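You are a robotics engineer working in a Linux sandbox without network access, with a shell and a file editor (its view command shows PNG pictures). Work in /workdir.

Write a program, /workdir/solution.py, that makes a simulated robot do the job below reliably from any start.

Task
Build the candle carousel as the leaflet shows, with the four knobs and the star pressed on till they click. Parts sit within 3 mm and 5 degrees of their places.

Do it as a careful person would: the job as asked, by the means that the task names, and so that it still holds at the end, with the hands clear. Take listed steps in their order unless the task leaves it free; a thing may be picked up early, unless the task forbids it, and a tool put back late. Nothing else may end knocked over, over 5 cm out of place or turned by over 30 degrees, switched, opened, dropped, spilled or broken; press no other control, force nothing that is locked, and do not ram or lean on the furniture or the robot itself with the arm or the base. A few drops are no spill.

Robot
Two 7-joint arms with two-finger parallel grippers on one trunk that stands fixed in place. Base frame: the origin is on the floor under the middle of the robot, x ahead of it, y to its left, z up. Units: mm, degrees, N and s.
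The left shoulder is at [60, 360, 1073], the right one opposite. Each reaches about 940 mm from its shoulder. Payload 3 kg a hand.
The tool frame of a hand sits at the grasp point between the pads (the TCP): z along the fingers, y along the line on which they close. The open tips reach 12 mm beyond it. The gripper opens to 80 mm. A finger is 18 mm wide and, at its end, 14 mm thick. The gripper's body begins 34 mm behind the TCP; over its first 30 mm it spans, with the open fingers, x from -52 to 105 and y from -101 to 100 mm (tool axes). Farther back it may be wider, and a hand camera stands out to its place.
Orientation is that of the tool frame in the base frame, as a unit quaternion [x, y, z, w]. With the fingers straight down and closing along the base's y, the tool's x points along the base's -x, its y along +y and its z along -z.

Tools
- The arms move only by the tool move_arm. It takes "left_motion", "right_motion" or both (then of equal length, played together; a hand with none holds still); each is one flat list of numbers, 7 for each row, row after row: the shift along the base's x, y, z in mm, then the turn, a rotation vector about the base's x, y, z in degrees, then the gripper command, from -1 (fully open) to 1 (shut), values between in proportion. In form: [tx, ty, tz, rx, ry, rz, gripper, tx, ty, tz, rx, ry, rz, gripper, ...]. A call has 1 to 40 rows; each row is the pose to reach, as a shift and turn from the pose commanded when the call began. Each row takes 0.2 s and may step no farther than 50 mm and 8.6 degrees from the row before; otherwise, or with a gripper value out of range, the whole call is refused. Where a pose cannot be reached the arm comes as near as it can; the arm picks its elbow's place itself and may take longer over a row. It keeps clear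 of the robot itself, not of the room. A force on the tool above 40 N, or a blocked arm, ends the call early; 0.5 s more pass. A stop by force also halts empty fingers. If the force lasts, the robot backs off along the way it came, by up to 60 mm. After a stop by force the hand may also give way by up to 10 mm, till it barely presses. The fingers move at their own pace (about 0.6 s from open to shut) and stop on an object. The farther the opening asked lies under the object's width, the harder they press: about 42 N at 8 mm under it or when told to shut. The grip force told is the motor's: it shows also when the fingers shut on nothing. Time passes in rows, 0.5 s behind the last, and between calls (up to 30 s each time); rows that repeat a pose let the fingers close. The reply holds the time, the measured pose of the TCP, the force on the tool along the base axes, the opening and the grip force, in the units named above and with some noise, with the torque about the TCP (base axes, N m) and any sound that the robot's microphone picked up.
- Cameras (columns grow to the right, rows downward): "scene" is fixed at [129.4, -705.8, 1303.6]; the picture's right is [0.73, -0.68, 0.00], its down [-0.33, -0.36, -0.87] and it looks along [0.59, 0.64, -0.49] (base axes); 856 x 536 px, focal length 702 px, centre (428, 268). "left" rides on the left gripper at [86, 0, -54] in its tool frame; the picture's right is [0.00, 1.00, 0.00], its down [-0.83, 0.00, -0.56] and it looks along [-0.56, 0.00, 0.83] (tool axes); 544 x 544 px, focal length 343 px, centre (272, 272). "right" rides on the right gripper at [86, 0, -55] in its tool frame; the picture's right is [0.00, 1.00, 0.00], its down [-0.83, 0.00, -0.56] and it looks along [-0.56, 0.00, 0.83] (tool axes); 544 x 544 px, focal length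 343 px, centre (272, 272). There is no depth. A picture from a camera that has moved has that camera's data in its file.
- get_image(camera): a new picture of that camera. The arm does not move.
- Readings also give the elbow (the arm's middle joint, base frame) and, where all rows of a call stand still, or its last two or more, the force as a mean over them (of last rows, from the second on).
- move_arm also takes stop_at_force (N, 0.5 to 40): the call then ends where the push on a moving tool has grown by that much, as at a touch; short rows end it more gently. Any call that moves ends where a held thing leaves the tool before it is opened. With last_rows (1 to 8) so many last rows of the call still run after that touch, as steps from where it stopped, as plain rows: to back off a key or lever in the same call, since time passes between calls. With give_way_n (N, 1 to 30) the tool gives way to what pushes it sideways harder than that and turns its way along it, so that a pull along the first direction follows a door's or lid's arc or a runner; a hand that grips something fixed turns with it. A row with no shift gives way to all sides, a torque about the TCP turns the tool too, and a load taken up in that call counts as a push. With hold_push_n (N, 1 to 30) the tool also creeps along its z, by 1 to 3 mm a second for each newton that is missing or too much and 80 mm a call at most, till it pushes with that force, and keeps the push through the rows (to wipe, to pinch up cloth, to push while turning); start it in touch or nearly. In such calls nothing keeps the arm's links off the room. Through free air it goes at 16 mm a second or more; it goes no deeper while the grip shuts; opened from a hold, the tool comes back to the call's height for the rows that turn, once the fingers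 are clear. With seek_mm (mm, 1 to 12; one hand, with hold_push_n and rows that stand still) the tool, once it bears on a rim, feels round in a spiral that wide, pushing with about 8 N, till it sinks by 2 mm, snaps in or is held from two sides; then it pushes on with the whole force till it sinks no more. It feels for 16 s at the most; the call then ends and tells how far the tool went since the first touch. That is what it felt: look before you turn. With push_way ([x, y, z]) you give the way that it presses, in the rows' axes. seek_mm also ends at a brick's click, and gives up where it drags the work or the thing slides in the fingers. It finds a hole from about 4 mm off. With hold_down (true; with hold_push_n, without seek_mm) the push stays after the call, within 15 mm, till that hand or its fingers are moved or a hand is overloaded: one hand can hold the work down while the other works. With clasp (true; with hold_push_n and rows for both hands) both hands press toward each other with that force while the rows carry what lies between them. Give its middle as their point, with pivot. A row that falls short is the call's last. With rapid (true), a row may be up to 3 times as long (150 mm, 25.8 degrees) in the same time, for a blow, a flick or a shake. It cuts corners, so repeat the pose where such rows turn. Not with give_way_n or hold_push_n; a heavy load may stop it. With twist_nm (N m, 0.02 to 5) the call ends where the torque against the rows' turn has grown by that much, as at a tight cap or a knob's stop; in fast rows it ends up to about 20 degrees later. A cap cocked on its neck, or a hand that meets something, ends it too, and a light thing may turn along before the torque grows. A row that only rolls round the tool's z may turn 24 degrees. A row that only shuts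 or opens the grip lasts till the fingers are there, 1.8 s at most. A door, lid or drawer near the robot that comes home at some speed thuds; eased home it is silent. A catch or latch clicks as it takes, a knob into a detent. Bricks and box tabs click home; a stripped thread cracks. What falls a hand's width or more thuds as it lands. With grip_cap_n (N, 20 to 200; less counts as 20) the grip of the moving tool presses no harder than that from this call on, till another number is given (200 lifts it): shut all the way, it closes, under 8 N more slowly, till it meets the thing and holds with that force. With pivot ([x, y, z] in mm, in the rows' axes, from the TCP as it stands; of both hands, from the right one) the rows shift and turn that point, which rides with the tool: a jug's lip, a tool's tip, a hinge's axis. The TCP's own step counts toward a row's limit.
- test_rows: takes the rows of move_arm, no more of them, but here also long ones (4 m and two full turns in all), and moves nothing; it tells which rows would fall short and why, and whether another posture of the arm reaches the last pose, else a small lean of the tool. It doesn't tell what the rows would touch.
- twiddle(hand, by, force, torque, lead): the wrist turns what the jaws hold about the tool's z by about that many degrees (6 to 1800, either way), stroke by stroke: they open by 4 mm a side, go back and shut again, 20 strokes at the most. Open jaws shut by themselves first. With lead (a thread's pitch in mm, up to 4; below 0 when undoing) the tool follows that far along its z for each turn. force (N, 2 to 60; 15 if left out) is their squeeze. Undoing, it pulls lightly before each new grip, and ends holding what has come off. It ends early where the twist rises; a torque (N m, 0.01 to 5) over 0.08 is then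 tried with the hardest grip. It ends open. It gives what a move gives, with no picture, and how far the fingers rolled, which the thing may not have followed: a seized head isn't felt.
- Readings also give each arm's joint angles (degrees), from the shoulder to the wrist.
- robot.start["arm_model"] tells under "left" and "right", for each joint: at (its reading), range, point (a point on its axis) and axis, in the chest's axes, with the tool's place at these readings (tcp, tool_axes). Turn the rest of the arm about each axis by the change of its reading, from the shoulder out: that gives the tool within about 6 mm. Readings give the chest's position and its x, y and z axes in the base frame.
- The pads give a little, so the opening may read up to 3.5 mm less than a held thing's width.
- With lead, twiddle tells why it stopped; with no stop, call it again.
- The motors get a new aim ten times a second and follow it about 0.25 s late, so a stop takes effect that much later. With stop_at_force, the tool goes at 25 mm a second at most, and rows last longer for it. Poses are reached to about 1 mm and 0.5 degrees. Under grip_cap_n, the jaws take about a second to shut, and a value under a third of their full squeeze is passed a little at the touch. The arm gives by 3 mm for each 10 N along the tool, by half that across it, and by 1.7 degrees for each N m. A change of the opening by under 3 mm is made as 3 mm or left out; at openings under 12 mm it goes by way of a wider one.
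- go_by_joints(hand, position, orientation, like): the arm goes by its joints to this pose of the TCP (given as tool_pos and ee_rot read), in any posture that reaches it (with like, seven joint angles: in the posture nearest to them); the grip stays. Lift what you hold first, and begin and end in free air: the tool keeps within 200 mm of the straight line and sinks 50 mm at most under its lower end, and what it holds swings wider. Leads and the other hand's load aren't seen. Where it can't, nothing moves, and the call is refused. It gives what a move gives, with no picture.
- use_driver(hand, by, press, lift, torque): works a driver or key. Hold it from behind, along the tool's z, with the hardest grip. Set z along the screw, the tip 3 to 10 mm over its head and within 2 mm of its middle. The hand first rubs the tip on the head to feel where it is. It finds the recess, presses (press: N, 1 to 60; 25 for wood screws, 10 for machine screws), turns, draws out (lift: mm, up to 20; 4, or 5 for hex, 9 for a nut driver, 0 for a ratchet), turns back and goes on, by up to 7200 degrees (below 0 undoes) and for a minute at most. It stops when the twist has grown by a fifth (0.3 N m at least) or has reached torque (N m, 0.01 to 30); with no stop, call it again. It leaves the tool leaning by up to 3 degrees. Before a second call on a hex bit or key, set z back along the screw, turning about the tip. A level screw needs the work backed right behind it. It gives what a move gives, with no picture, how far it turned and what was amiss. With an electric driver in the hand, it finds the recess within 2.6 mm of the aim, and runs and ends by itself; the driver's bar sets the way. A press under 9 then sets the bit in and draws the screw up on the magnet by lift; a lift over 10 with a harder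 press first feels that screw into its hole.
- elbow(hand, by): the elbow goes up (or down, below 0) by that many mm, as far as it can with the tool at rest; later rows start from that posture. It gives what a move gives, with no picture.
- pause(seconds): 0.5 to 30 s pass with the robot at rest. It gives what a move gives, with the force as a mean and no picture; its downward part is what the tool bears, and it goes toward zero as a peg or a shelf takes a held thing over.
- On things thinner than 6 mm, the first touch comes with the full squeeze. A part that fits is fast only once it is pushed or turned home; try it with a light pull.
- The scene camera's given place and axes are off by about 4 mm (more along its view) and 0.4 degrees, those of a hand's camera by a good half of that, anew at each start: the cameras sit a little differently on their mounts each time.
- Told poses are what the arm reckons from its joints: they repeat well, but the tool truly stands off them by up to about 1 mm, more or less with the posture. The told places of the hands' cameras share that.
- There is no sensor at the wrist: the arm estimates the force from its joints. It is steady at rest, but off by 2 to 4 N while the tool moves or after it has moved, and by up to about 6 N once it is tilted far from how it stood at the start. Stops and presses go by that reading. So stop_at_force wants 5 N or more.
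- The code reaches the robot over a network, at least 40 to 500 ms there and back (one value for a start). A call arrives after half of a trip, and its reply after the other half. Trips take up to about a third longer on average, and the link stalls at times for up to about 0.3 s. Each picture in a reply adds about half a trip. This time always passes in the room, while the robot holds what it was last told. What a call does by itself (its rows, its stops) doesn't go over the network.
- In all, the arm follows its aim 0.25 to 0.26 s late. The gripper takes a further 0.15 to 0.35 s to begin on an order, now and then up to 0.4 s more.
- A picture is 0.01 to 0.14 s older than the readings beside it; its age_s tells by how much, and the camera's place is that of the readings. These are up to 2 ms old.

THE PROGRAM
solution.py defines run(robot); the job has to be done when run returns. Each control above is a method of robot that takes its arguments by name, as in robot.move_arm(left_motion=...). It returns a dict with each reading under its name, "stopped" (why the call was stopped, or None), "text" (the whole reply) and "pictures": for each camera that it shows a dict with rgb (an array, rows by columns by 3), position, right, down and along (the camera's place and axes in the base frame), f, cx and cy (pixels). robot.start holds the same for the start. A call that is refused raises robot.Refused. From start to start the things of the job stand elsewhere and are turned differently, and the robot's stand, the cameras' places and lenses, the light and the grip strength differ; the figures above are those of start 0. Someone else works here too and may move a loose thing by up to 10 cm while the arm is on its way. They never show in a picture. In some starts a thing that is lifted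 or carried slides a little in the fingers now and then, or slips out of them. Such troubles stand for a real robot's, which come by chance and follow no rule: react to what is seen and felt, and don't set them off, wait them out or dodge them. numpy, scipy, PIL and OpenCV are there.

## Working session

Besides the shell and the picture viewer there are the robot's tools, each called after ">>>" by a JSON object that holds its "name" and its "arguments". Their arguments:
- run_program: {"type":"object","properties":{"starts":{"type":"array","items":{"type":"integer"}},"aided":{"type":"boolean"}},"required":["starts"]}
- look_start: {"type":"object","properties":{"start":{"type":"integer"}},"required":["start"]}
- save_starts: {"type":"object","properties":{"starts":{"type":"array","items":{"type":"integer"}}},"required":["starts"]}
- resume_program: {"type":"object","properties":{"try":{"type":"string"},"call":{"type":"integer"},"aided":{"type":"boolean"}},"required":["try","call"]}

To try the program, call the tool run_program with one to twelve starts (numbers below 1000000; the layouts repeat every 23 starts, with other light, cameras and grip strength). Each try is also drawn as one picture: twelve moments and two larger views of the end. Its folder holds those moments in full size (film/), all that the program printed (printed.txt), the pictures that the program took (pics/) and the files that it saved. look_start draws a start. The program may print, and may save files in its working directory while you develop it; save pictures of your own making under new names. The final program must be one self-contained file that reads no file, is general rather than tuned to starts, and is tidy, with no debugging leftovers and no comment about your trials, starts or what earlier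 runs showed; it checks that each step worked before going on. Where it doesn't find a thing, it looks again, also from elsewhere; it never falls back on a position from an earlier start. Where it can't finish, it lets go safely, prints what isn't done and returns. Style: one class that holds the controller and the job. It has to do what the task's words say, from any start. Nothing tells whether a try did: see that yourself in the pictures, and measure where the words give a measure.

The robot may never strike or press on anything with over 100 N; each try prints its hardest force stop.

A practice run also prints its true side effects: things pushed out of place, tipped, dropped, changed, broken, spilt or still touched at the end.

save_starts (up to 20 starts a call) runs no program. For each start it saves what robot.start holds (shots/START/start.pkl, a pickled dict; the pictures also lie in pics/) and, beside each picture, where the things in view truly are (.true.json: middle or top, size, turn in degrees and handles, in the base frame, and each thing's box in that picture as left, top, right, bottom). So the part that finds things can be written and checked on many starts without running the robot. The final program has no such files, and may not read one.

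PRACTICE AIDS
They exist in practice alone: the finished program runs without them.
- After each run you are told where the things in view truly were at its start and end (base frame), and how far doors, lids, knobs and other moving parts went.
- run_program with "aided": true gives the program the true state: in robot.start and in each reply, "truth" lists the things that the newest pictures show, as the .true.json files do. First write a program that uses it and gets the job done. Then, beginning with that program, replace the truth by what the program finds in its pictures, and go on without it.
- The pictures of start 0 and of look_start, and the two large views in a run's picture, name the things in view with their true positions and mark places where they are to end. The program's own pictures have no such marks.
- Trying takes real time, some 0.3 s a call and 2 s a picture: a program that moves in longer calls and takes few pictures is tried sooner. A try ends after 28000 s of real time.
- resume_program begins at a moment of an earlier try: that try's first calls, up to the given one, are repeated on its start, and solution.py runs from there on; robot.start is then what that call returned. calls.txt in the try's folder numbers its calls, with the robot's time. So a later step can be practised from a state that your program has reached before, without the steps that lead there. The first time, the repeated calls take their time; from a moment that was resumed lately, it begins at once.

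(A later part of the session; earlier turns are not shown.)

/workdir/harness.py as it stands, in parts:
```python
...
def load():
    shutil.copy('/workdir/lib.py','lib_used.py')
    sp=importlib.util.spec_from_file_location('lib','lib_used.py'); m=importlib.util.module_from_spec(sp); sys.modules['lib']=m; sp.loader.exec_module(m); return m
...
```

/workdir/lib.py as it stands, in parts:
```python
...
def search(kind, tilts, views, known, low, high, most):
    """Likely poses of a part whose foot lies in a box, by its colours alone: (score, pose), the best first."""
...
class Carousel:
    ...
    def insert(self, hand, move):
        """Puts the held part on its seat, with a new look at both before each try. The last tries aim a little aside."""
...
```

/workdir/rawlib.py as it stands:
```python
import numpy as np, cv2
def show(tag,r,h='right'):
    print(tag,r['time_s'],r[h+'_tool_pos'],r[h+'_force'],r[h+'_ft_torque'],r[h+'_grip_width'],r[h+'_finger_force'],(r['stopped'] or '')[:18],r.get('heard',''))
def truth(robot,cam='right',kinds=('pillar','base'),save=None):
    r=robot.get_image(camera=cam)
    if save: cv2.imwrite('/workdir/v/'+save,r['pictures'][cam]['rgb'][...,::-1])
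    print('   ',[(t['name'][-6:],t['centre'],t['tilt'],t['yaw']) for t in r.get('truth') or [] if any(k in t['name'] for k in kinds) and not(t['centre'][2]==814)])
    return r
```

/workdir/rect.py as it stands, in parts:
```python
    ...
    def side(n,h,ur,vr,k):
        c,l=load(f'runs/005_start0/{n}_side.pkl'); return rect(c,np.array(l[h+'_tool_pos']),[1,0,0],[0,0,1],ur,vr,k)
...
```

>>> {"name": "resume_program", "arguments": {"try": "047_start73", "call": 272, "aided": true}}

```text
start 73: the program ran to its end; ended at 706 s after 8 calls; force stops 0; side effects: none; picture: runs/049_start73/film.png
truly, at the start (base frame, mm): carousel base middle [788.0, 61.0, 758.0], turned -99.0 degrees; steel spindle middle [882.0, 249.0, 833.0], turned -87.0 degrees; white turntable middle [631.0, 464.0, 763.0], turned 47.0 degrees; fir tree middle [749.0, 231.0, 775.0], turned 23.0 degrees; fir tree middle [651.0, 287.0, 775.0], turned 170.0 degrees; fir tree middle [766.0, 280.0, 775.0], turned 170.0 degrees; turned pillar middle [885.0, -110.0, 814.0], turned -90.0 degrees; turned pillar middle [885.0, -165.0, 814.0], turned -90.0 degrees; turned pillar middle [825.0, -110.0, 814.0], turned -90.0 degrees; turned pillar middle [825.0, -165.0, 814.0], turned -90.0 degrees; red cross brace middle [910.0, -319.0, 756.0], turned 26.0 degrees; little red candle middle [730.0, -120.0, 778.0], turned -90.0 degrees; little red candle middle [730.0, -186.0, 778.0], turned -90.0 degrees; little red candle middle [730.0, -252.0, 778.0], turned -90.0 degrees; little red candle middle [730.0, -318.0, 778.0], turned -90.0 degrees; fan wheel middle [826.0, 399.0, 767.0], turned -87.0 degrees
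truly, at the end (base frame, mm): carousel base middle [685.0, 61.0, 758.0], turned -99.0 degrees; steel spindle middle [685.0, 61.0, 843.0], turned -142.0 degrees; white turntable middle [685.0, 61.0, 795.0], turned 128.0 degrees; fir tree middle [655.0, 74.0, 815.0], turned -33.0 degrees; fir tree middle [711.0, 81.0, 815.0], turned 40.0 degrees; fir tree middle [689.0, 29.0, 815.0], turned -125.0 degrees; turned pillar middle [885.0, -110.0, 814.0], turned -90.0 degrees; turned pillar middle [885.0, -165.0, 814.0], turned -90.0 degrees; turned pillar middle [742.0, 102.0, 824.0], turned -129.0 degrees; turned pillar middle [825.0, -165.0, 814.0], turned -90.0 degrees; red cross brace middle [910.0, -319.0, 756.0], turned 27.0 degrees; little red candle middle [698.0, 141.0, 791.0], turned -145.0 degrees; little red candle middle [765.0, 48.0, 791.0], turned 52.0 degrees; little red candle middle [605.0, 74.0, 791.0], turned -55.0 degrees; little red candle middle [672.0, -19.0, 791.0], turned -55.0 degrees; fan wheel middle [822.0, 401.0, 767.0], turned -87.0 degrees
start 699.2 [744.8, 103.2, 867.9] [3.2, -1.4, 0.5] [0.04, 0.37, 0.14] 16.5 37.8 stopped in row 9 ( 
time_s: 699.2
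left_tool_pos: [450.4, 449.6, 1050.6]
left_ee_rot: [-0.001, 1.0, -0.002, 0.002]
left_force: [-0.1, -1.0, -1.5]
left_ft_torque: [0.05, 0.1, -0.05]
left_grip_width: 55.5
left_finger_force: 0.0
left_joint angles: [-2.7, -24.9, -9.9, 147.1, -4.6, 57.4, -9.1]
left_elbow: [0.1, 371.1, 1394.0]
right_tool_pos: [744.8, 103.2, 867.9]
right_ee_rot: [-0.052, 0.987, 0.009, 0.154]
right_force: [3.2, -1.4, 0.5]
right_ft_torque: [0.04, 0.37, 0.14]
right_grip_width: 16.5
right_finger_force: 37.8
right_joint angles: [39.3, 59.3, -6.5, 61.1, -4.7, 44.5, 33.6]
right_elbow: [309.0, -169.0, 1163.9]
right joints allow a turn about the tool's z of: [100.0, -260.0]
chest position: [-0.0, 0.1, 1072.9]
chest axes: [[1.0, 0.0, 0.0], [0.0, 1.0, 0.0], [0.0, 0.0, 1.0]]
stopped in row 9 (right hand): the force on the tool changed by as much as was asked; the commanded pose now lies on the row's line, as far along as the tool got
    [('l base', [685.0, 61.0, 758.0], 0, -99.0), ('pillar', [743.0, 103.0, 824.0], 2, -129.0)]
    [('l base', [685.0, 61.0, 758.0], 0, -99.0), ('pillar', [743.0, 103.0, 824.0], 2, -129.0)]
pause 701.3 [744.0, 103.3, 867.8] [3.5, -0.7, 1.0] [-0.03, 0.25, 0.14] 16.5 38.2  
pause 702.9 [744.0, 103.3, 867.8] [3.4, -0.8, 1.0] [-0.03, 0.28, 0.14] 16.5 37.8  
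pause 704.5 [744.0, 103.3, 867.8] [3.3, -0.7, 0.8] [-0.02, 0.27, 0.14] 16.5 37.7  
    [('l base', [685.0, 61.0, 758.0], 0, -99.0), ('pillar', [743.0, 102.0, 824.0], 1, -129.0)]
open 706.2 [744.0, 103.2, 867.8] [2.8, -0.5, 1.5] [0.04, 0.39, 0.12] 33.6 0.1  
    [('l base', [685.0, 61.0, 758.0], 0, -99.0), ('pillar', [741.0, 102.0, 824.0], 0, -129.0)]
```

```bash
cd /workdir; cat >> rawlib.py <<'EOF'
class Rig:
    def __init__(s,robot,h='right'): s.robot=robot; s.h=h; s.r=robot.start; s.g=1.0; s.heard=''
    def pos(s): return np.array(s.r[s.h+'_tool_pos'])
    def rows(s,rows,**k):
        s.r=s.robot.move_arm(**{s.h+'_motion':[float(v) for row in rows for v in row]},**k); s.heard+=s.r.get('heard',''); return s.r
    def to(s,p,n=3,hold=1,**k):
        d=np.array(p)-s.pos(); return s.rows([[*(d*min(i,n)/n),0,0,0,s.g] for i in range(1,n+hold+1)],**k)
    def grip(s,w,n=3): s.g=1-w/40; return s.rows([[0,0,0,0,0,0,s.g]]*n)
    def state(s,near):
        r=s.robot.get_image(camera='scene'); s.heard+=r.get('heard',''); T=r['truth']
        p=min((t for t in T if 'pillar' in t['name']),key=lambda t:np.hypot(t['centre'][0]-near[0],t['centre'][1]-near[1]))
        b=[t for t in T if 'base' in t['name']][0]
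        return p,b
EOF
cat > exp2.py <<'EOF'
import sys; sys.path.insert(0,'/workdir')
from rawlib import *
def go(robot):
    R=Rig(robot); R.r=robot.pause(seconds=3); R.grip(34); z=R.pos()[2]
    for r in (1.5,3,4,5,6):
        for a in (0,90,180,270):
            p,b=R.state(R.pos())
            c=np.array([p['centre'][0]+1,p['centre'][1],z]); R.to(c); R.grip(0)
            R.to(c+r*np.array([np.cos(np.radians(a)),np.sin(np.radians(a)),0]))
            p1,b1=R.state(R.pos()); f=R.r['right_force']; d=np.round(R.pos()-c,1)
            R.grip(34,5); p2,b2=R.state(R.pos())
            print(r,a,d[:2],f,'tilt',p1['tilt'],b1['centre'][:2],'->',p2['centre'],p2['tilt'],b2['centre'][:2],R.heard)
            if p2['centre'][2]!=824: return
EOF
```

```text
(no output)
```

>>> {"name": "resume_program", "arguments": {"try": "047_start73", "call": 272, "aided": true}}

```text
start 73: the program ran to its end; ended at 811 s after 107 calls; force stops 0; side effects: carousel spindle is still touched; picture: runs/050_start73/film.png
truly, at the start (base frame, mm): carousel base middle [788.0, 61.0, 758.0], turned -99.0 degrees; steel spindle middle [882.0, 249.0, 833.0], turned -87.0 degrees; white turntable middle [631.0, 464.0, 763.0], turned 47.0 degrees; fir tree middle [749.0, 231.0, 775.0], turned 23.0 degrees; fir tree middle [651.0, 287.0, 775.0], turned 170.0 degrees; fir tree middle [766.0, 280.0, 775.0], turned 170.0 degrees; turned pillar middle [885.0, -110.0, 814.0], turned -90.0 degrees; turned pillar middle [885.0, -165.0, 814.0], turned -90.0 degrees; turned pillar middle [825.0, -110.0, 814.0], turned -90.0 degrees; turned pillar middle [825.0, -165.0, 814.0], turned -90.0 degrees; red cross brace middle [910.0, -319.0, 756.0], turned 26.0 degrees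; little red candle middle [730.0, -120.0, 778.0], turned -90.0 degrees; little red candle middle [730.0, -186.0, 778.0], turned -90.0 degrees; little red candle middle [730.0, -252.0, 778.0], turned -90.0 degrees; little red candle middle [730.0, -318.0, 778.0], turned -90.0 degrees; fan wheel middle [826.0, 399.0, 767.0], turned -87.0 degrees
truly, at the end (base frame, mm): carousel base middle [721.0, 77.0, 758.0], turned -105.0 degrees; steel spindle middle [713.0, 75.0, 844.0], turned -137.0 degrees; white turntable middle [718.0, 77.0, 796.0], turned 125.0 degrees; fir tree middle [686.0, 91.0, 813.0], turned -21.0 degrees; fir tree middle [742.0, 95.0, 819.0], turned 46.0 degrees; fir tree middle [718.0, 44.0, 816.0], turned -112.0 degrees; turned pillar middle [885.0, -110.0, 814.0], turned -90.0 degrees; turned pillar middle [885.0, -165.0, 814.0], turned -90.0 degrees; turned pillar middle [773.0, 108.0, 824.0], turned -21.0 degrees; turned pillar middle [825.0, -165.0, 814.0], turned -90.0 degrees; red cross brace middle [910.0, -319.0, 756.0], turned 27.0 degrees; little red candle middle [742.0, 156.0, 791.0], turned -150.0 degrees; little red candle middle [799.0, 56.0, 791.0], turned 46.0 degrees; little red candle middle [643.0, 98.0, 791.0], turned -60.0 degrees; little red candle middle [700.0, -1.0, 791.0], turned -60.0 degrees; fan wheel middle [822.0, 401.0, 767.0], turned -87.0 degrees
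1.5 0 [0.8 0.2] [0.3, -1.9, 1.1] tilt 1 [686.0, 60.0] -> [743.0, 100.0, 824.0] 0 [686.0, 60.0] 
1.5 90 [0.4 1. ] [2.0, -0.9, 2.2] tilt 0 [686.0, 60.0] -> [743.0, 101.0, 824.0] 0 [686.0, 60.0] 
1.5 180 [-0.7 -0.2] [3.2, 1.1, 1.8] tilt 0 [686.0, 60.0] -> [743.0, 100.0, 824.0] 0 [686.0, 60.0] 
1.5 270 [-0.3 -0.6] [3.2, 1.0, 2.8] tilt 1 [686.0, 60.0] -> [743.0, 100.0, 824.0] 0 [686.0, 60.0] 
3 0 [3.1 0.7] [-1.6, 2.3, -0.1] tilt 2 [686.0, 60.0] -> [743.0, 100.0, 824.0] 0 [686.0, 60.0] 
3 90 [0.  1.7] [1.5, -2.5, 0.0] tilt 0 [686.0, 60.0] -> [743.0, 101.0, 824.0] 0 [686.0, 60.0] 
3 180 [-3.1 -0.1] [1.8, -0.6, 2.7] tilt 2 [686.0, 60.0] -> [743.0, 100.0, 824.0] 0 [686.0, 60.0] 
3 270 [-0.3 -1.3] [0.6, 3.3, 3.4] tilt 1 [686.0, 60.0] -> [743.0, 100.0, 824.0] 0 [686.0, 60.0] 
4 0 [3.9 0.3] [-1.1, 0.4, 3.5] tilt 2 [686.0, 60.0] -> [743.0, 100.0, 824.0] 0 [686.0, 60.0] 
4 90 [0.6 2.3] [1.1, -3.3, 3.6] tilt 1 [686.0, 60.0] -> [743.0, 101.0, 824.0] 0 [686.0, 60.0] 
4 180 [-3.9  0. ] [2.2, -2.2, 2.0] tilt 2 [686.0, 60.0] -> [743.0, 100.0, 824.0] 0 [686.0, 60.0] 
4 270 [-0.1 -2.1] [-0.7, 2.6, 3.6] tilt 1 [686.0, 60.0] -> [745.0, 99.0, 824.0] 1 [687.0, 59.0] 
5 0 [4.5 0.1] [-0.6, -0.7, 1.4] tilt 3 [687.0, 59.0] -> [746.0, 103.0, 824.0] 0 [689.0, 61.0] 
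5 90 [0.4 3.3] [1.5, -3.3, 2.6] tilt 1 [689.0, 61.0] -> [746.0, 103.0, 824.0] 0 [689.0, 61.0] 
5 180 [-4.7 -0.1] [0.9, -2.9, 4.6] tilt 3 [689.0, 61.0] -> [773.0, 103.0, 826.0] 2 [721.0, 75.0]
```

```bash
cd /workdir; cat > t90.py <<'EOF'
import re,glob,sys,numpy as np
num=r'(-?[\d.]+)'
P=re.compile(r'\(%s %s %s \| t%s az%s yaw%s\)'%((num,)*6))
out=[]
for f in sorted(glob.glob('runs/*/log.txt')):
    L=open(f).read().split('\n'); kind=None
    for i,l in enumerate(L):
        if '> pick ' in l: kind=l.split('> pick ')[1].split('(')[0]; seat=None; seek=0
        if 'seek_mm' in l: seek=1
        if 'fit follow_base' in l and P.search(l): base=np.array(P.search(l).groups(),float)
        if '    view ' in l and P.search(l): tool=np.array(P.search(l).groups(),float)
        if '< measure_seat' in l and P.search(l): seat=np.array(P.search(l).groups(),float); b0=base; t0=tool
        if '< let_go' in l and kind==sys.argv[1] and seat is not None and P.search(l):
            lg=np.array(P.search(l).groups(),float)
            nx=[x for x in L[i:i+8] if 'fit follow_base' in x]
            if not nx: continue
            b1=np.array(P.search(nx[0]).groups(),float)
            a=np.radians(t0[5]+180); R=np.array([[np.cos(a),np.sin(a)],[-np.sin(a),np.cos(a)]])
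            off=R@(lg[:2]-seat[:2]); sh=R@(b1[:2]-b0[:2])
            F=[x for x in L[i-4:i] if ' F[' in x]
            out.append((np.hypot(*sh),f[5:-8],i,off,lg[2]-seat[2],lg[3],sh,b1[5]-b0[5],seek,'thud' in ''.join(L[i-2:i+3]),re.search(r'F\[[^]]*\]',F[-2]).group(0) if len(F)>1 else ''))
            seat=None
out.sort(key=lambda o:-o[0]); print(len(out))
for o in out[:int(sys.argv[2])]: print('%.1f %s:%d off%s dz%.1f t%.1f shift%s dyaw%.1f seek%d thud%d %s'%(o[0],o[1],o[2],np.round(o[3],1),o[4],o[5],np.round(o[6],1),o[7],o[8],o[9],o[10]))
O=np.array([o[3] for o in out]); print('off mean',O.mean(0),'sd',O.std(0),'dz',np.mean([o[4] for o in out]),np.std([o[4] for o in out]),np.percentile([o[0] for o in out],[50,75,90]))
EOF
python t90.py pillar 22; python t90.py candle 8; python t90.py spindle 5;python t90.py tree 5
```

```text
Traceback (most recent call last):
  File "/workdir/t90.py", line 12, in <module>
    if '< measure_seat' in l and P.search(l): seat=np.array(P.search(l).groups(),float); b0=base; t0=tool
                                                                                            ^^^^
NameError: name 'base' is not defined. Did you mean: 'False'?
Traceback (most recent call last):
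  File "/workdir/t90.py", line 12, in <module>
    if '< measure_seat' in l and P.search(l): seat=np.array(P.search(l).groups(),float); b0=base; t0=tool
                                                                                            ^^^^
NameError: name 'base' is not defined. Did you mean: 'False'?
Traceback (most recent call last):
  File "/workdir/t90.py", line 12, in <module>
    if '< measure_seat' in l and P.search(l): seat=np.array(P.search(l).groups(),float); b0=base; t0=tool
                                                                                            ^^^^
NameError: name 'base' is not defined. Did you mean: 'False'?
Traceback (most recent call last):
  File "/workdir/t90.py", line 12, in <module>
    if '< measure_seat' in l and P.search(l): seat=np.array(P.search(l).groups(),float); b0=base; t0=tool
                                                                                            ^^^^
NameError: name 'base' is not defined. Did you mean: 'False'?
```

```bash
cd /workdir; sed -i "s/kind=None$/kind=None; base=None/; s/if '< measure_seat' in l and P.search(l)/if '< measure_seat' in l and P.search(l) and base is not None/" t90.py; python t90.py pillar 22; python t90.py candle 8; python t90.py spindle 5;python t90.py tree 5
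```

```text
187
17.8 021_start27:621 off[0.  0.1] dz0.4 t0.4 shift[16.1  7.7] dyaw-0.9 seek0 thud0 F[1.0, -0.4, 0.9]
1.8 047_start88:747 off[1.  1.3] dz0.2 t0.1 shift[-0.8 -1.6] dyaw0.1 seek0 thud1 F[0.8, -0.2, 1.3]
1.3 037_start65:806 off[1.6 0.3] dz-0.7 t0.3 shift[0.1 1.3] dyaw-1.5 seek0 thud0 F[-0.4, -0.1, -0.2]
1.3 015_start19:805 off[0.3 0.3] dz0.6 t0.1 shift[-1.3 -0.2] dyaw-0.8 seek0 thud0 F[-0.3, 0.6, 0.6]
1.1 046_start65:122 off[-3.9 -2.1] dz-1.3 t0.6 shift[ 0.6 -0.9] dyaw-0.8 seek1 thud0 F[-1.7, 1.1, 3.4]
0.9 021_start27:857 off[1.3 0.3] dz-2.6 t0.4 shift[-0.9 -0.3] dyaw0.1 seek1 thud0 F[0.5, -0.1, 0.6]
0.9 021_start36:776 off[0.7 0.3] dz0.2 t0.2 shift[0.1 0.9] dyaw-0.1 seek0 thud0 F[0.7, -1.5, 1.2]
0.8 047_start73:667 off[1.9 1.1] dz0.4 t0.2 shift[-0.7 -0.2] dyaw0.2 seek0 thud1 F[3.2, -1.4, 0.5]
0.7 037_start65:1440 off[0.1 0.9] dz-0.8 t0.3 shift[-0.7  0.3] dyaw0.1 seek0 thud0 F[0.4, 1.4, 0.9]
0.7 014_start7:627 off[ 0.2 -0.4] dz-0.2 t0.0 shift[0.  0.7] dyaw0.0 seek0 thud0 F[-1.0, 0.0, 0.3]
0.7 021_start27:755 off[ 1. -1.] dz8.7 t0.5 shift[0.7 0. ] dyaw0.0 seek0 thud0 F[-0.3, -1.1, 2.1]
0.6 037_start66:796 off[0.6 0.3] dz-0.1 t0.2 shift[ 0.6 -0.3] dyaw0.0 seek0 thud0 F[1.2, 1.2, 0.5]
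0.5 022_start20:681 off[ 0.9 -0.9] dz0.2 t0.4 shift[0.4 0.3] dyaw0.1 seek0 thud0 F[0.7, -0.7, 0.2]
0.5 037_start54:729 off[1.2 0.4] dz-0.2 t0.1 shift[-0.2  0.5] dyaw0.0 seek0 thud0 F[0.1, -1.6, 0.0]
0.5 014_start7:733 off[0.9 0.8] dz-0.1 t0.3 shift[0.1 0.5] dyaw-0.1 seek0 thud0 F[-2.3, -0.2, -2.3]
0.5 014_start7:781 off[0.4 0.4] dz-0.1 t0.2 shift[0.5 0.1] dyaw0.0 seek0 thud0 F[-1.3, 1.2, 0.7]
0.5 037_start64:716 off[ 1.  -1.3] dz0.3 t0.2 shift[-0.4 -0.3] dyaw0.0 seek0 thud0 F[0.4, -2.6, 1.4]
0.4 015_start19:650 off[-1.  -0.3] dz-2.4 t0.1 shift[-0.4 -0.1] dyaw0.1 seek1 thud0 F[-0.1, -1.2, 0.6]
0.4 021_start37:724 off[1.  1.5] dz0.0 t0.2 shift[-0.1  0.4] dyaw0.0 seek0 thud0 F[0.3, 3.0, -0.6]
0.4 014_start13:746 off[0.6 0.2] dz-0.6 t0.1 shift[ 0.3 -0.3] dyaw0.1 seek0 thud0 F[2.1, 0.3, 0.6]
0.4 036_start63:699 off[ 1.  -0.2] dz-0.3 t0.1 shift[-0.3 -0.3] dyaw0.0 seek0 thud0 F[-0.5, -1.7, 0.9]
0.4 014_start0:757 off[1.3 0.1] dz-0.8 t0.2 shift[-0.3 -0.3] dyaw-0.1 seek0 thud0 F[-1.8, -0.2, -0.3]
off mean [ 0.94056036 -0.10028454] sd [1.00293743 0.63253532] dz -0.27219251336898503 0.9302848769293314 [0.2236068  0.31622777 0.43344388]
182
15.1 047_start42:580 off[-5.7 10. ] dz-0.4 t0.4 shift[-14.9   2.5] dyaw-7.7 seek1 thud0 F[1.5, -4.2, 0.2]
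7.3 036_start51:549 off[-1.1  6.1] dz-0.8 t0.2 shift[-7.3 -0.3] dyaw-5.5 seek1 thud0 F[0.0, 4.2, 0.0]
5.4 022_start36:548 off[-7.5  4.2] dz-0.7 t0.6 shift[-5.4 -0.1] dyaw-3.2 seek1 thud0 F[0.4, -2.4, 0.1]
0.7 021_start37:497 off[ 1.1 -0.3] dz-0.5 t0.3 shift[-0.5 -0.5] dyaw0.2 seek0 thud0 F[0.5, -0.3, 0.6]
0.6 015_start9:550 off[1.  0.2] dz-1.3 t0.2 shift[-0.4 -0.5] dyaw0.0 seek0 thud0 F[-0.5, -0.8, -0.2]
0.6 037_start54:553 off[ 0.9 -0.2] dz-0.3 t0.1 shift[ 0.5 -0.3] dyaw-0.1 seek0 thud0 F[0.0, 0.2, 0.5]
0.6 037_start47:497 off[-0.1  0.1] dz0.0 t0.3 shift[0.1 0.6] dyaw0.0 seek0 thud0 F[-1.4, 0.4, 0.7]
0.6 022_start40:678 off[0.5 0.1] dz0.0 t0.3 shift[-0.6 -0. ] dyaw0.0 seek0 thud0 F[0.4, -1.3, 1.5]
off mean [0.32890048 0.04897306] sd [1.02091947 0.98539114] dz 0.007692307692309441 0.8025687837052886 [0.2236068  0.31622777 0.42426407]
47
0.5 015_start8:136 off[0.  0.5] dz1.1 t0.1 shift[0.3 0.4] dyaw0.0 seek0 thud0 F[-1.2, -0.8, 1.7]
0.5 022_start18:108 off[0.6 0.5] dz0.1 t0.1 shift[0.5 0.2] dyaw0.0 seek0 thud0 F[-0.5, 1.3, 1.7]
0.5 015_start19:131 off[0.2 0.9] dz1.2 t0.2 shift[ 0.5 -0.2] dyaw0.0 seek0 thud0 F[-0.3, 0.4, 0.4]
0.5 036_start68:106 off[-0.   0.7] dz0.8 t0.1 shift[0.3 0.4] dyaw0.0 seek0 thud0 F[2.2, 2.9, -0.4]
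0.4 021_start25:180 off[ 1.5 -0.5] dz0.9 t0.1 shift[0.3 0.4] dyaw0.0 seek0 thud0 F[-1.2, -2.1, -1.7]
off mean [0.38448599 0.46072844] sd [0.60434489 0.54263645] dz 0.5170212765957509 0.4714482661251507 [0.2236068  0.29142136 0.42627178]
137
4.5 037_start61:244 off[-6.   1.9] dz-6.8 t0.1 shift[-4.4 -1. ] dyaw-0.7 seek1 thud0 F[-1.5, -0.4, 0.8]
4.3 015_start19:306 off[-3.5  4.8] dz-4.6 t0.4 shift[-4.1  1. ] dyaw-0.1 seek1 thud0 F[-1.6, -0.6, 1.6]
3.6 015_start1:226 off[-5.5 -2.9] dz-5.1 t0.2 shift[-3.6  0.5] dyaw0.1 seek1 thud0 F[1.2, -0.8, 3.1]
3.3 021_start36:290 off[-3.9 -0.1] dz-4.4 t0.7 shift[-3.   1.2] dyaw0.0 seek1 thud0 F[-1.5, -0.7, 2.6]
1.9 021_start34:399 off[-3.4  5.2] dz-6.8 t0.4 shift[-1.9 -0.3] dyaw0.0 seek1 thud0 F[-0.4, 1.7, 0.4]
off mean [-0.73320659  0.09736617] sd [1.21084995 1.29368916] dz -2.5306569343065664 1.8823250897811987 [0.2236068  0.31622777 0.43344388]
```

```bash
cd /workdir; cat > exp2.py <<'EOF'
import sys,time; sys.path.insert(0,'/workdir')
from rawlib import *
def go(robot):
    out=open('/workdir/v/exp.log','a'); log=lambda *a: (print(*a,file=out),out.flush()); log('=== new'); t0=time.time()
    rng=np.random.default_rng(1)
    R=Rig(robot); R.r=robot.pause(seconds=3); R.grip(34); z=R.pos()[2]
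    p,b=R.state(R.pos())
    for mode in ['none']*25+['push']*50:
        c=np.array([p['centre'][0]+0.9,p['centre'][1]+0.3,z]); R.to(c,1,2); R.grip(0); c=R.pos()
        R.to(c+np.r_[rng.uniform(-2.5,2.5,2),0],1,2)
        if mode=='push': R.rows([[0,0,-1.2*i,0,0,0,1] for i in range(1,20)],stop_at_force=12)
        f=R.r['right_force']; d=np.round(R.pos()-c,1)
        R.grip(34,3); R.grip(34,1); p2,b2=R.state(R.pos())
        log(mode,d,f,'->',p2['centre'],p2['tilt'],np.subtract(b2['centre'],b['centre'])[:2],R.heard,int(time.time()-t0)); p,b=p2,b2
        if p2['centre'][2]!=824 or abs(p2['centre'][0]-743)>12: return
EOF
rm -f v/exp.log
```

```text
(no output)
```

>>> {"name": "resume_program", "arguments": {"try": "047_start73", "call": 272, "aided": true}}

```text
start 73: the program ran to its end; ended at 1334 s after 503 calls; force stops 0; side effects: carousel spindle is still touched; picture: runs/051_start73/film.png
truly, at the start (base frame, mm): carousel base middle [788.0, 61.0, 758.0], turned -99.0 degrees; steel spindle middle [882.0, 249.0, 833.0], turned -87.0 degrees; white turntable middle [631.0, 464.0, 763.0], turned 47.0 degrees; fir tree middle [749.0, 231.0, 775.0], turned 23.0 degrees; fir tree middle [651.0, 287.0, 775.0], turned 170.0 degrees; fir tree middle [766.0, 280.0, 775.0], turned 170.0 degrees; turned pillar middle [885.0, -110.0, 814.0], turned -90.0 degrees; turned pillar middle [885.0, -165.0, 814.0], turned -90.0 degrees; turned pillar middle [825.0, -110.0, 814.0], turned -90.0 degrees; turned pillar middle [825.0, -165.0, 814.0], turned -90.0 degrees; red cross brace middle [910.0, -319.0, 756.0], turned 26.0 degrees; little red candle middle [730.0, -120.0, 778.0], turned -90.0 degrees; little red candle middle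 [730.0, -186.0, 778.0], turned -90.0 degrees; little red candle middle [730.0, -252.0, 778.0], turned -90.0 degrees; little red candle middle [730.0, -318.0, 778.0], turned -90.0 degrees; fan wheel middle [826.0, 399.0, 767.0], turned -87.0 degrees
truly, at the end (base frame, mm): carousel base middle [685.0, 64.0, 758.0], turned -99.0 degrees; steel spindle middle [692.0, 108.0, 836.0], turned -150.0 degrees; white turntable middle [686.0, 93.0, 792.0], turned 133.0 degrees; fir tree middle [658.0, 109.0, 813.0], turned -31.0 degrees; fir tree middle [742.0, 80.0, 781.0], turned 62.0 degrees; fir tree middle [697.0, 68.0, 819.0], turned -156.0 degrees; turned pillar middle [885.0, -110.0, 814.0], turned -90.0 degrees; turned pillar middle [885.0, -165.0, 814.0], turned -90.0 degrees; turned pillar middle [741.0, 106.0, 824.0], turned 153.0 degrees; turned pillar middle [825.0, -165.0, 814.0], turned -90.0 degrees; red cross brace middle [910.0, -319.0, 756.0], turned 27.0 degrees; little red candle middle [697.0, 144.0, 792.0], turned -144.0 degrees; little red candle middle [765.0, 52.0, 791.0], turned 52.0 degrees; little red candle middle [605.0, 76.0, 791.0], turned -54.0 degrees; little red candle middle [673.0, -15.0, 791.0], turned -53.0 degrees; fan wheel middle [822.0, 401.0, 767.0], turned -87.0 degrees
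```

```bash
cd /workdir; cat v/exp.log | tr -s ' ' | sed 's/\.0\b//g'
```

```text
=== new
none [0.7 1.6 0.2] [1.6, -4.9, 2.1] -> [743, 107, 824] 2 [0. 0.] 37
none [-1.5 0.8 0. ] [1.3, -2.2, 2.9] -> [741, 106, 824] 0 [0. 0.] 55
none [-0.8 -0.3 0. ] [-0.3, -0.7, 2] -> [741, 106, 824] 0 [0. 0.] 73
none [1.2 0.2 0.2] [-0.9, -0.9, 3.5] -> [742, 106, 824] 0 [0. 0.] 92
none [ 0.3 -1.6 -0.2] [-1.3, 1.7, 3.2] -> [742, 105, 824] 0 [0. 0.] 111
none [0.7 0.1 0. ] [-0.5, -0.3, 1.9] -> [742, 106, 824] 0 [0. 0.] 131
none [-0.9 0.4 0.2] [3.7, -0.9, 1.2] -> [741, 106, 824] 0 [0. 0.] 150
none [-0.8 -0.3 0. ] [3, -0.4, 4] -> [741, 106, 824] 0 [0. 0.] 169
none [-2.1 -0.5 0.2] [0.5, -2.6, 1.9] -> [741, 106, 824] 0 [0. 0.] 189
none [-1.5 -0.7 0.2] [1.6, -0.3, 3.2] -> [741, 106, 824] 0 [0. 0.] 209
none [ 1.1 -0.8 0.1] [-1.2, 0.4, 1.8] -> [742, 105, 824] 0 [0. 0.] 230
none [0.1 2.2 0.1] [0.1, -0.6, 3.1] -> [742, 106, 824] 0 [0. 0.] 251
none [1.5 1. 0. ] [-0.9, 0, 4.4] -> [742, 106, 824] 0 [0. 0.] 272
none [ 0.2 -0.8 0.1] [1.1, -0.3, 2.5] -> [742, 105, 824] 0 [0. 0.] 292
none [-1.9 1.7 0.5] [1.7, -2.8, 1.2] -> [741, 106, 824] 0 [0. 0.] 312
none [ 0.3 -2.1 -0.2] [0.2, 1.2, 3.1] -> [741, 105, 824] 0 [0. 0.] 333
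none [0.6 0.7 0.1] [-0.5, -1.6, 2.1] -> [742, 106, 824] 0 [0. 0.] 355
none [0.8 1.4 0.2] [-1.3, -2.9, 1.6] -> [742, 106, 824] 0 [0. 0.] 375
none [-1.4 -0.3 0.2] [1.2, -1.4, 3.2] -> [741, 106, 824] 0 [0. 0.] 392
none [-0.8 -1.2 0. ] [2.3, 1.7, 3.7] -> [741, 105, 824] 0 [0. 0.] 410
none [ 0.3 1. -0.2] [-0.6, -1.5, 3.7] -> [742, 106, 824] 0 [0. 0.] 428
none [ 0.1 -1.2 0.3] [-0.7, 1.8, 2.5] -> [742, 106, 824] 0 [0. 0.] 446
none [1.6 0.5 0. ] [-2, -0.7, 0.7] -> [742, 106, 824] 0 [0. 0.] 462
none [-0.2 1.2 0.1] [-0.5, -3.6, 2.4] -> [742, 106, 824] 0 [0. 0.] 478
none [-0.7 0.5 0.1] [2, -3.3, 4.4] -> [741, 106, 824] 0 [0. 0.] 494
push [0.9 2.1 0. ] [0, -2.2, 2.1] -> [741, 106, 824] 0 [0. 0.] 517
push [-1. 2.3 -0.1] [2.2, -1.3, 2.5] -> [741, 106, 824] 0 [0. 0.] 539
push [-0.6 -1.3 -0.1] [0.8, 2, 1.3] -> [741, 106, 824] 0 [0. 0.] 562
push [3.2 1.8 0.3] [-1.2, -1.8, 1.5] -> [742, 107, 824] 1 [0. 0.] 586
push [3. 0.3 0.2] [-0.3, 0.8, 2] -> [742, 107, 824] 1 [0. 0.] 607
push [-0.3 -1.6 0.2] [-0.1, 0.3, 2.6] -> [741, 105, 824] 0 [0. 0.] 630
push [ 1.1 1.4 -0.2] [0.5, -0.9, 1.8] -> [741, 106, 824] 0 [0. 0.] 652
push [ 2.6 -1.3 0.4] [0.4, 0.5, 0.5] -> [741, 106, 824] 0 [0. 0.] 677
push [-0.4 1. 0.2] [-1.1, -2.6, 1.4] -> [741, 106, 824] 0 [0. 0.] 701
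push [2.5 2.5 0.3] [-0.8, -3.3, 2.4] -> [741, 106, 824] 0 [0. 0.] 727
push [-0.9 0.9 -0.3] [1.1, -2.2, 3.5] -> [741, 106, 824] 0 [0. 0.] 752
push [ 2.6 -0.4 0.2] [-2, 0.8, 1.7] -> [742, 106, 824] 0 [0. 0.] 778
push [ 0.5 -1.3 0. ] [0.5, 2.6, 3] -> [741, 106, 824] 0 [0. 0.] 804
push [1.2 2.1 0. ] [0.5, -1.2, 1.8] -> [741, 106, 824] 0 [0. 0.] 833
push [2.2 2.3 0.2] [1.5, -1.2, 1.3] -> [741, 107, 824] 0 [0. 0.] 857
push [ 1.1 -0.2 0.1] [3.3, 0.8, 2.2] -> [741, 106, 824] 0 [0. 0.] 884
push [ 2.3 -1.2 0.1] [0.8, -2.2, 2.5] -> [741, 106, 824] 0 [0. 0.] 909
push [ 2.4 -1.3 0.1] [1.1, 1.1, 2.1] -> [741, 106, 824] 0 [0. 0.] 935
push [ 2.8 -1.2 0. ] [1.4, 0.1, 3.1] -> [741, 106, 824] 0 [0. 0.] 961
push [ 0. -0.3 0.1] [-0.2, -3.3, 2.4] -> [741, 106, 824] 0 [0. 0.] 986
push [ 1.7 -0.8 0.1] [1.7, -0.9, 3] -> [741, 106, 824] 0 [0. 0.] 1009
push [ 0.1 -1.8 0. ] [1.4, -1.1, 2.4] -> [741, 106, 824] 0 [0. 0.] 1034
push [-0.1 0.2 0. ] [0, -3.6, 1] -> [741, 106, 824] 0 [0. 0.] 1060
push [-2.2 1.4 -0.1] [2.5, -0.7, 1.8] -> [741, 106, 824] 0 [0. 0.] 1084
push [0.5 0.8 0.3] [1.8, 0, 3.4] -> [741, 106, 824] 0 [0. 0.] 1112
push [ 1.4 0.3 -0.1] [-0.4, -1.1, 2.7] -> [742, 106, 824] 0 [0. 0.] 1139
push [3.6 1. 0. ] [0.5, -2.1, 2.1] -> [742, 106, 824] 1 [0. 0.] 1164
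push [ 2.4 -0.2 -0.2] [-0.7, -1.7, 3.3] -> [742, 106, 824] 0 [0. 0.] 1187
push [ 0.8 -0.7 0.1] [0.7, -0.4, 3] -> [741, 106, 824] 0 [0. 0.] 1213
push [ 2.8 -0.6 -0.4] [2.5, 0.4, 1.5] -> [741, 106, 824] 0 [0. 0.] 1241
push [-0.1 -1.5 -0.1] [3, 0.1, 2.4] -> [741, 106, 824] 0 [0. 0.] 1267
push [0.1 1.4 0.3] [1.3, -0.5, 1.2] -> [741, 106, 824] 0 [0. 0.] 1290
push [ 1.6 -1.5 -0.2] [-0.4, -2.1, 0.6] -> [741, 106, 824] 0 [0. 0.] 1313
push [ 0.3 -0.4 -0.1] [1.4, -2.1, 0.9] -> [741, 106, 824] 0 [0. 0.] 1336
push [1.3 0.6 0. ] [-0.1, -0.4, 0.9] -> [742, 106, 824] 0 [0. 0.] 1358
push [1.2 2.8 0.2] [-0.8, -1.1, -0.3] -> [741, 106, 824] 0 [0. 0.] 1382
push [ 0.9 -0.3 -0.1] [1.2, -0.3, 0.3] -> [742, 106, 824] 0 [0. 0.] 1406
push [ 0. -0.1 0. ] [-0.9, 2.1, 2.8] -> [741, 106, 824] 0 [0. 0.] 1430
push [-0.6 -0.9 0. ] [-0.5, 1.2, 3.3] -> [741, 106, 824] 0 [0. 0.] 1451
push [ 0.1 0.2 -0.1] [0.3, -1.2, 1.8] -> [741, 106, 824] 0 [0. 0.] 1473
push [-0.3 0.4 0.2] [1.7, -0.6, 2.2] -> [741, 106, 824] 0 [0. 0.] 1497
push [ 3. 2.1 -0.1] [1.4, -2.2, 1.1] -> [742, 107, 824] 1 [0. 0.] 1519
push [2.8 1.1 0. ] [1.9, -2, 2] -> [742, 107, 824] 1 [0. 0.] 1540
push [0.7 1.7 0. ] [2.2, -1.1, 1.6] -> [741, 107, 824] 0 [0. 0.] 1560
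push [1.5 0.4 0. ] [-0.4, 0.6, 0.6] -> [741, 107, 824] 1 [0. 0.] 1583
push [-1.7 0.2 -0.1] [1.7, -2.2, 0.6] -> [741, 106, 824] 0 [0. 0.] 1605
push [-0.6 -0.6 0.3] [1.9, -0.2, 2.3] -> [741, 106, 824] 0 [0. 0.] 1627
push [ 1. 0.9 -0.1] [2.2, -1.7, 2.4] -> [741, 106, 824] 0 [0. 0.] 1651
push [-0.2 1.5 0. ] [1.2, -1.2, 1.6] -> [741, 106, 824] 0 [0. 0.] 1674
push [ 1. -1.3 0.2] [-0.4, -0.1, 0.6] -> [741, 106, 824] 0 [0. 0.] 1697
```

```bash
cd /workdir; cat > exp2.py <<'EOF'
import sys,time,pickle; sys.path.insert(0,'/workdir')
from rawlib import *
from scipy.spatial.transform import Rotation as Ro
def go(robot):
    R=Rig(robot); pics=[]
    q=(Ro.from_euler('x',-35,degrees=True)*Ro.from_euler('z',-90,degrees=True)*Ro.from_euler('y',180,degrees=True)).as_quat()
    robot.go_by_joints(hand='left',position=[742,330,960],orientation=q.tolist())
    R.r=robot.move_arm(left_motion=[v for i in (1,2,3,4,4,4) for v in (0,-17*i,-22*i,0,0,0,-1)]); show('left',R.r,'left')
    def shot(tag):
        for cam in ('left','right'):
            r=robot.get_image(camera=cam); pics.append((tag,cam,r['pictures'][cam],r['truth']))
        show(tag,R.r); p,b=R.state(R.pos()); print('    ',p['centre'],p['tilt'],p['yaw'],b['centre'],R.heard)
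    shot('held')
    R.to(R.pos()+(-2.5,0,0),1,3); shot('centred')
    R.grip(34,5); shot('free')
    pickle.dump(pics,open('/workdir/v/side.pkl','wb'))
EOF
```

```text
(no output)
```

>>> {"name": "resume_program", "arguments": {"try": "047_start73", "call": 272, "aided": true}}

```text
start 73: the program ran to its end; ended at 710 s after 13 calls; force stops 0; side effects: none; picture: runs/052_start73/film.png
truly, at the start (base frame, mm): carousel base middle [788.0, 61.0, 758.0], turned -99.0 degrees; steel spindle middle [882.0, 249.0, 833.0], turned -87.0 degrees; white turntable middle [631.0, 464.0, 763.0], turned 47.0 degrees; fir tree middle [749.0, 231.0, 775.0], turned 23.0 degrees; fir tree middle [651.0, 287.0, 775.0], turned 170.0 degrees; fir tree middle [766.0, 280.0, 775.0], turned 170.0 degrees; turned pillar middle [885.0, -110.0, 814.0], turned -90.0 degrees; turned pillar middle [885.0, -165.0, 814.0], turned -90.0 degrees; turned pillar middle [825.0, -110.0, 814.0], turned -90.0 degrees; turned pillar middle [825.0, -165.0, 814.0], turned -90.0 degrees; red cross brace middle [910.0, -319.0, 756.0], turned 26.0 degrees; little red candle middle [730.0, -120.0, 778.0], turned -90.0 degrees; little red candle middle [730.0, -186.0, 778.0], turned -90.0 degrees; little red candle middle [730.0, -252.0, 778.0], turned -90.0 degrees; little red candle middle [730.0, -318.0, 778.0], turned -90.0 degrees; fan wheel middle [826.0, 399.0, 767.0], turned -87.0 degrees
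truly, at the end (base frame, mm): carousel base middle [685.0, 61.0, 758.0], turned -99.0 degrees; steel spindle middle [685.0, 61.0, 843.0], turned -142.0 degrees; white turntable middle [685.0, 61.0, 795.0], turned 128.0 degrees; fir tree middle [655.0, 74.0, 815.0], turned -33.0 degrees; fir tree middle [711.0, 81.0, 815.0], turned 40.0 degrees; fir tree middle [689.0, 29.0, 815.0], turned -125.0 degrees; turned pillar middle [885.0, -110.0, 814.0], turned -90.0 degrees; turned pillar middle [885.0, -165.0, 814.0], turned -90.0 degrees; turned pillar middle [741.0, 102.0, 824.0], turned -129.0 degrees; turned pillar middle [825.0, -165.0, 814.0], turned -90.0 degrees; red cross brace middle [910.0, -319.0, 756.0], turned 27.0 degrees; little red candle middle [698.0, 141.0, 791.0], turned -145.0 degrees; little red candle middle [765.0, 48.0, 791.0], turned 52.0 degrees; little red candle middle [605.0, 74.0, 791.0], turned -55.0 degrees; fan wheel middle [822.0, 401.0, 767.0], turned -87.0 degrees; pillar knob middle [785.0, -94.0, 758.0], turned 145.0 degrees
left 704.2 [742.0, 261.8, 871.9] [-0.3, -0.9, -3.0] [-0.2, 0.14, -0.08] 79.5 0.1  
held 704.2 [743.9, 102.8, 867.8] [1.5, -1.1, 0.4] [0.23, 0.28, 0.18] 16.5 37.9  
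     [743.0, 102.0, 824.0] 1 -129.0 [685.0, 61.0, 758.0] 
centred 706.2 [741.9, 102.9, 868.0] [2.6, -3.5, 1.3] [0.15, 0.18, 0.16] 16.5 38.0  
     [741.0, 102.0, 824.0] 0 -129.0 [685.0, 61.0, 758.0] 
free 708.9 [740.9, 102.8, 867.7] [1.1, -0.6, 2.5] [0.19, 0.36, -0.07] 34.5 0.0  
     [741.0, 102.0, 824.0] 0 -129.0 [685.0, 61.0, 758.0]
```

```bash
cd /workdir; cat > t91.py <<'EOF'
import pickle,numpy as np,cv2,lib as L
P=pickle.load(open('v/side.pkl','rb'))
ims=[cv2.resize(p[2]['rgb'][40:400,150:400,::-1],None,fx=1.6,fy=1.6,interpolation=cv2.INTER_CUBIC) for p in P if p[1]=='left']
cv2.imwrite('v/m.png',np.hstack(ims))
EOF
python t91.py; sed -n 1,172p src/d_vision.py
```

```text
# ---------------------------------------------------------------- pictures

def project(view, points):
    local = apply(view.into, points)
    return view.centre + view.f * local[..., :2] / np.maximum(local[..., 2:], 1.0)


def rays(view, pixels):
    flat = (np.asarray(pixels, float) - view.centre) / view.f
    return unit(np.concatenate([flat, np.ones(flat.shape[:-1] + (1,))], -1) @ view.pose[:3, :3].T)


def on_level(view, pixels, height):
    way = rays(view, pixels)
    return view.pose[:3, 3] + way * (height - view.pose[2, 3]) / np.minimum(way[..., 2:], -1e-3)


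def sample(image, pixels):
    grid = pixels.reshape(-1, 2).astype(np.float32)
    padded = np.pad(grid, ((0, -len(grid) % 512), (0, 0))).reshape(-1, 512, 2)
    values = cv2.remap(image, padded, None, cv2.INTER_LINEAR, borderMode=cv2.BORDER_REPLICATE)
    return values.reshape((-1,) + image.shape[2:])[:len(grid)].reshape(pixels.shape[:-1] + image.shape[2:])


def in_frame(view, pixels, margin=3):
    return ((pixels > margin) & (pixels < np.array(view.rgb.shape[1::-1]) - 1 - margin)).all(-1)


def tones(rgb):
    """Saturation, hue and brightness, on a scale that the exposure does not change."""
    red, green, blue = cv2.split(np.log(cv2.GaussianBlur(rgb.astype(np.float32), (0, 0), 1.0) + 6))
    return red - blue, 2 * green - red - blue, (red + green + blue) / 3


def colour_balance(views):
    """A camera's colour cast and gain, from the table and the mats in its views."""
    ground = np.mgrid[600:880:4, -480:540:4, TABLE:TABLE + 1].reshape(3, -1).T
    seen = np.vstack([sample(cv2.merge(tones(view.rgb)[:2]), pixels[sample(view.free, pixels) * in_frame(view, pixels) > 0])
                      for view in views for pixels in [project(view, ground)]])
    table, mat = (np.median(seen[abs(seen[:, 0] - np.percentile(seen[:, 0], p)) < 0.1], axis=0) for p in (80, 8))
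    for _ in range(4):
        table, mat = (np.median(seen[np.abs(seen - middle).max(1) < 0.15], axis=0) for middle in (table, mat))
    return Record(table=table, gain=1.05 / np.clip(table[0] - mat[0], 0.8, 1.35))


def add_colours(view, balance):
    """Gives the view a map for each colour: how well each pixel matches it, from 0 to 1."""
    saturation, hue, brightness = tones(view.rgb)
    seen = (0.73 + (saturation - float(balance.table[0])) * float(balance.gain),
            0.25 + (hue - float(balance.table[1])) * float(balance.gain), brightness)
    view.colours = np.array([1 / (1 + sum(((s - m) / w) ** 2 for s, m, w in zip(seen, *tone)) ** 2)
                             for tone in TONES.values()], np.float32)


def told_pose(picture):
    left, _, right = np.linalg.svd(np.column_stack([picture["right"], picture["down"], picture["along"]]))
    return pose(picture["position"], left @ right)


def make_view(picture, camera, tool, opening):
    """A hand camera's picture with the poses of camera and tool."""
    red, green, blue = cv2.split(np.log(cv2.GaussianBlur(picture["rgb"].astype(np.float32), (0, 0), 0.7) + 25))
    view = Record(rgb=picture["rgb"], pose=camera, into=inverse(camera), tool=tool, f=picture["f"], colours=None,
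                  centre=np.array([picture["cx"], picture["cy"]]) - 0.5, free=np.ones(red.shape, np.float32),
                  contrast=cv2.merge([(red + green + blue) / 3, 1.6 * (red - green), 1.6 * (green - blue)]),
                  blockers=[(fingers(round(opening)), tool)])
    for finger in view.blockers[0][0].pieces:
        corners = np.round(project(view, apply(tool, finger.skin))).astype(np.int32)
        cv2.fillConvexPoly(view.free, cv2.convexHull(corners), 0)
    return view


def visible_edges(shape, where, view, others=(), most=260):
    """The shape's edge samples that the view should show: index, and whether each is on the outline."""
    eye = apply(inverse(where), view.pose[:3, 3])
    sight = eye - shape.point
    front_a, front_b = (shape.side_a * sight).sum(1) > 0, (shape.side_b * sight).sum(1) > 0
    outline = front_a != front_b
    index = np.flatnonzero(outline | (front_a & front_b & shape.sharp))
    index = index[in_frame(view, project(view, apply(where, shape.point[index])))]
    share = max(len(index) / (2 * most), 1)
    index = index[(np.arange(len(index)) * 0.618034 % 1) * share < 1]
    if shape.pieces:
        index = index[~hidden(shape, shape.point[index], eye, -0.3)]
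    for other, place in list(others) + view.blockers:
        into = inverse(place)
        index = index[~hidden(other, apply(into @ where, shape.point[index]), apply(into, view.pose[:3, 3]), 0.3)]
    return Record(index=index, outline=outline[index], share=share)


def match_edges(shape, where, view, edges, reach, pivot):
    """Looks across each edge sample for the picture's edge: its offset in pixels, the trust in it, the
    offset's change with a shift and turn of the shape, and the length of edge (pixels) that the sample stands for."""
    index, turn = edges.index, where[:3, :3]
    points = apply(where, shape.point[index])
    sight = points - view.pose[:3, 3]
    outward = (shape.side_a[index] + shape.side_b[index]) @ turn.T
    tangent = shape.tangent[index] @ turn.T
    across = np.cross(tangent, sight)
    across *= np.where((across * outward).sum(1) < 0, -1, 1)[:, None]
    across = np.where(shape.sharp[index, None], across, np.cross(sight, np.cross(outward, sight)))
    across = across @ view.pose[:3, :3]
    across /= np.maximum(np.hypot(across[:, 0], across[:, 1]), 1e-9)[:, None]
    normal, depth = across[:, :2], sight @ view.pose[:3, 2]
    pull = across @ view.pose[:3, :3].T * (view.f / depth)[:, None]
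    slope = np.column_stack([pull, np.radians(np.cross(points - pivot, pull))])

    steps = np.arange(-np.ceil(2.2 * reach) - 1.5, np.ceil(2.2 * reach) + 1.6, 0.5 if reach < 3 else 1.0)
    spots = project(view, points)[:, None] + steps[:, None] * normal[:, None]
    side = normal[:, None, ::-1] * [0.7, -0.7]
    seen = sample(view.contrast, spots + side) + sample(view.contrast, spots - side)
    strength = np.linalg.norm(seen[:, 2:] - seen[:, :-2], axis=2) / (4 * (steps[1] - steps[0]))
    before, here, after = strength[:, :-2], strength[:, 1:-1], strength[:, 2:]
    offset = steps[2:-2] + (steps[1] - steps[0]) * np.clip(
        0.5 * (before - after) / np.minimum(before - 2 * here + after, -1e-6), -0.5, 0.5)
    weight = ((here >= before) & (here > after)) * here ** 2 / (here ** 2 + 0.045 ** 2)
    if view.colours is not None:
        inner = np.clip(np.round(spots[:, 2:-2] - 2 * normal[:, None]).astype(int), 0,
                        np.array(view.rgb.shape[1::-1]) - 1)
        weight *= 0.15 + 0.85 * view.colours[shape.colour[index, None], inner[..., 1], inner[..., 0]]
    weight *= np.exp(-0.5 * (offset / reach) ** 2)
    keen = weight ** 2 * np.sqrt(here)
    offset = (keen * offset).sum(1) / (keen.sum(1) + 1e-12)
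    extent = shape.span[index] * view.f / depth * np.linalg.norm(np.cross(tangent, unit(sight)), axis=1)
    return offset, weight.max(1), slope, extent * edges.share * np.where(edges.outline, 1.0, 0.6)


def fit(shape, start, views, slack, others=(), reaches=(5, 3, 1.8, 1.0), pivot=None, axes=None, prior=None):
    """Fits the shape's edges to the views. slack: how far it may shift along and turn about the given axes.
    Gives the pose, the share of its edges that were found, a score, and the doubt left in the six figures."""
    prior = start if prior is None else prior
    pivot = shape.middle if pivot is None else np.array(pivot, float)
    frame = np.kron(np.eye(2), np.eye(3) if axes is None else axes)
    stiff = np.zeros((7, 7))
    stiff[:6, :6], stiff[6, 6] = frame @ np.diag(1 / np.square(np.array(slack, float))) @ frame.T, 1 / 0.25 ** 2
    where, bleed, normal = start, 0.0, stiff
    found = total = 0.0
    for stage, reach in enumerate(reaches):
        if stage != len(reaches) - 1 or not stage:
            edges = [visible_edges(shape, where, view, others) for view in views]
        for _ in range(3):
            centre = apply(where, pivot)
            away = np.r_[centre - apply(prior, pivot), turn_of(where[:3, :3] @ prior[:3, :3].T), bleed]
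            normal, pull, found, total = stiff.copy(), -stiff @ away, 0.0, 0.0
            for view, seen in zip(views, edges):
                if len(seen.index):
                    offset, trust, slope, extent = match_edges(shape, where, view, seen, reach, centre)
                    slope = np.column_stack([slope, seen.outline])
                    weight = trust * extent / (8 * (0.2 + 0.25 * reach) ** 2)
                    normal += slope.T @ (slope * weight[:, None])
                    pull += slope.T @ (weight * (offset - bleed * seen.outline))
                    found, total = found + trust @ extent, total + extent.sum()
            step = np.linalg.solve(normal, pull)
            where = pose(centre + step[:3], step[3:6]) @ pose(-centre) @ where
            bleed += step[6]
    doubt = np.sqrt(np.diag(frame.T @ np.linalg.inv(normal)[:6, :6] @ frame))
    return Record(pose=where, share=found / max(total, 30.0), score=found - 0.3 * total, seen=total, doubt=doubt)


def camera_mount(pictures):
    """Where a hand's camera truly sits in the tool frame, from how it sees the open finger pads."""
    views, pads = [make_view(picture, CAMERA, np.eye(4), 80) for picture in pictures], pad_edges(80)
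    shifts = np.mgrid[-8:8.1:0.8, -8:8.1:0.8, -8:8.1:0.8].reshape(3, -1).T
    outward, score = 0.6 * unit(pads.side_a + pads.side_b)[::4], 0
    for view in views:
        view.blockers = []
        outside, inside = (sample(view.contrast[..., 0], project(view, pads.point[::4] + shifts[:, None] + side))
                           for side in (outward, -outward))
        score += np.clip(outside - inside, -0.2, 0.4).sum(1)
    result = fit(pads, pose(shifts[score.argmax()]), views, (3, 3, 3, 0.15, 0.15, 0.15), reaches=(3, 1.5, 1.0),
                 pivot=CAMERA[:3, 3], prior=np.eye(4))
    return pose(turn=(0, -0.25, 0)) @ inverse(result.pose) @ CAMERA
```

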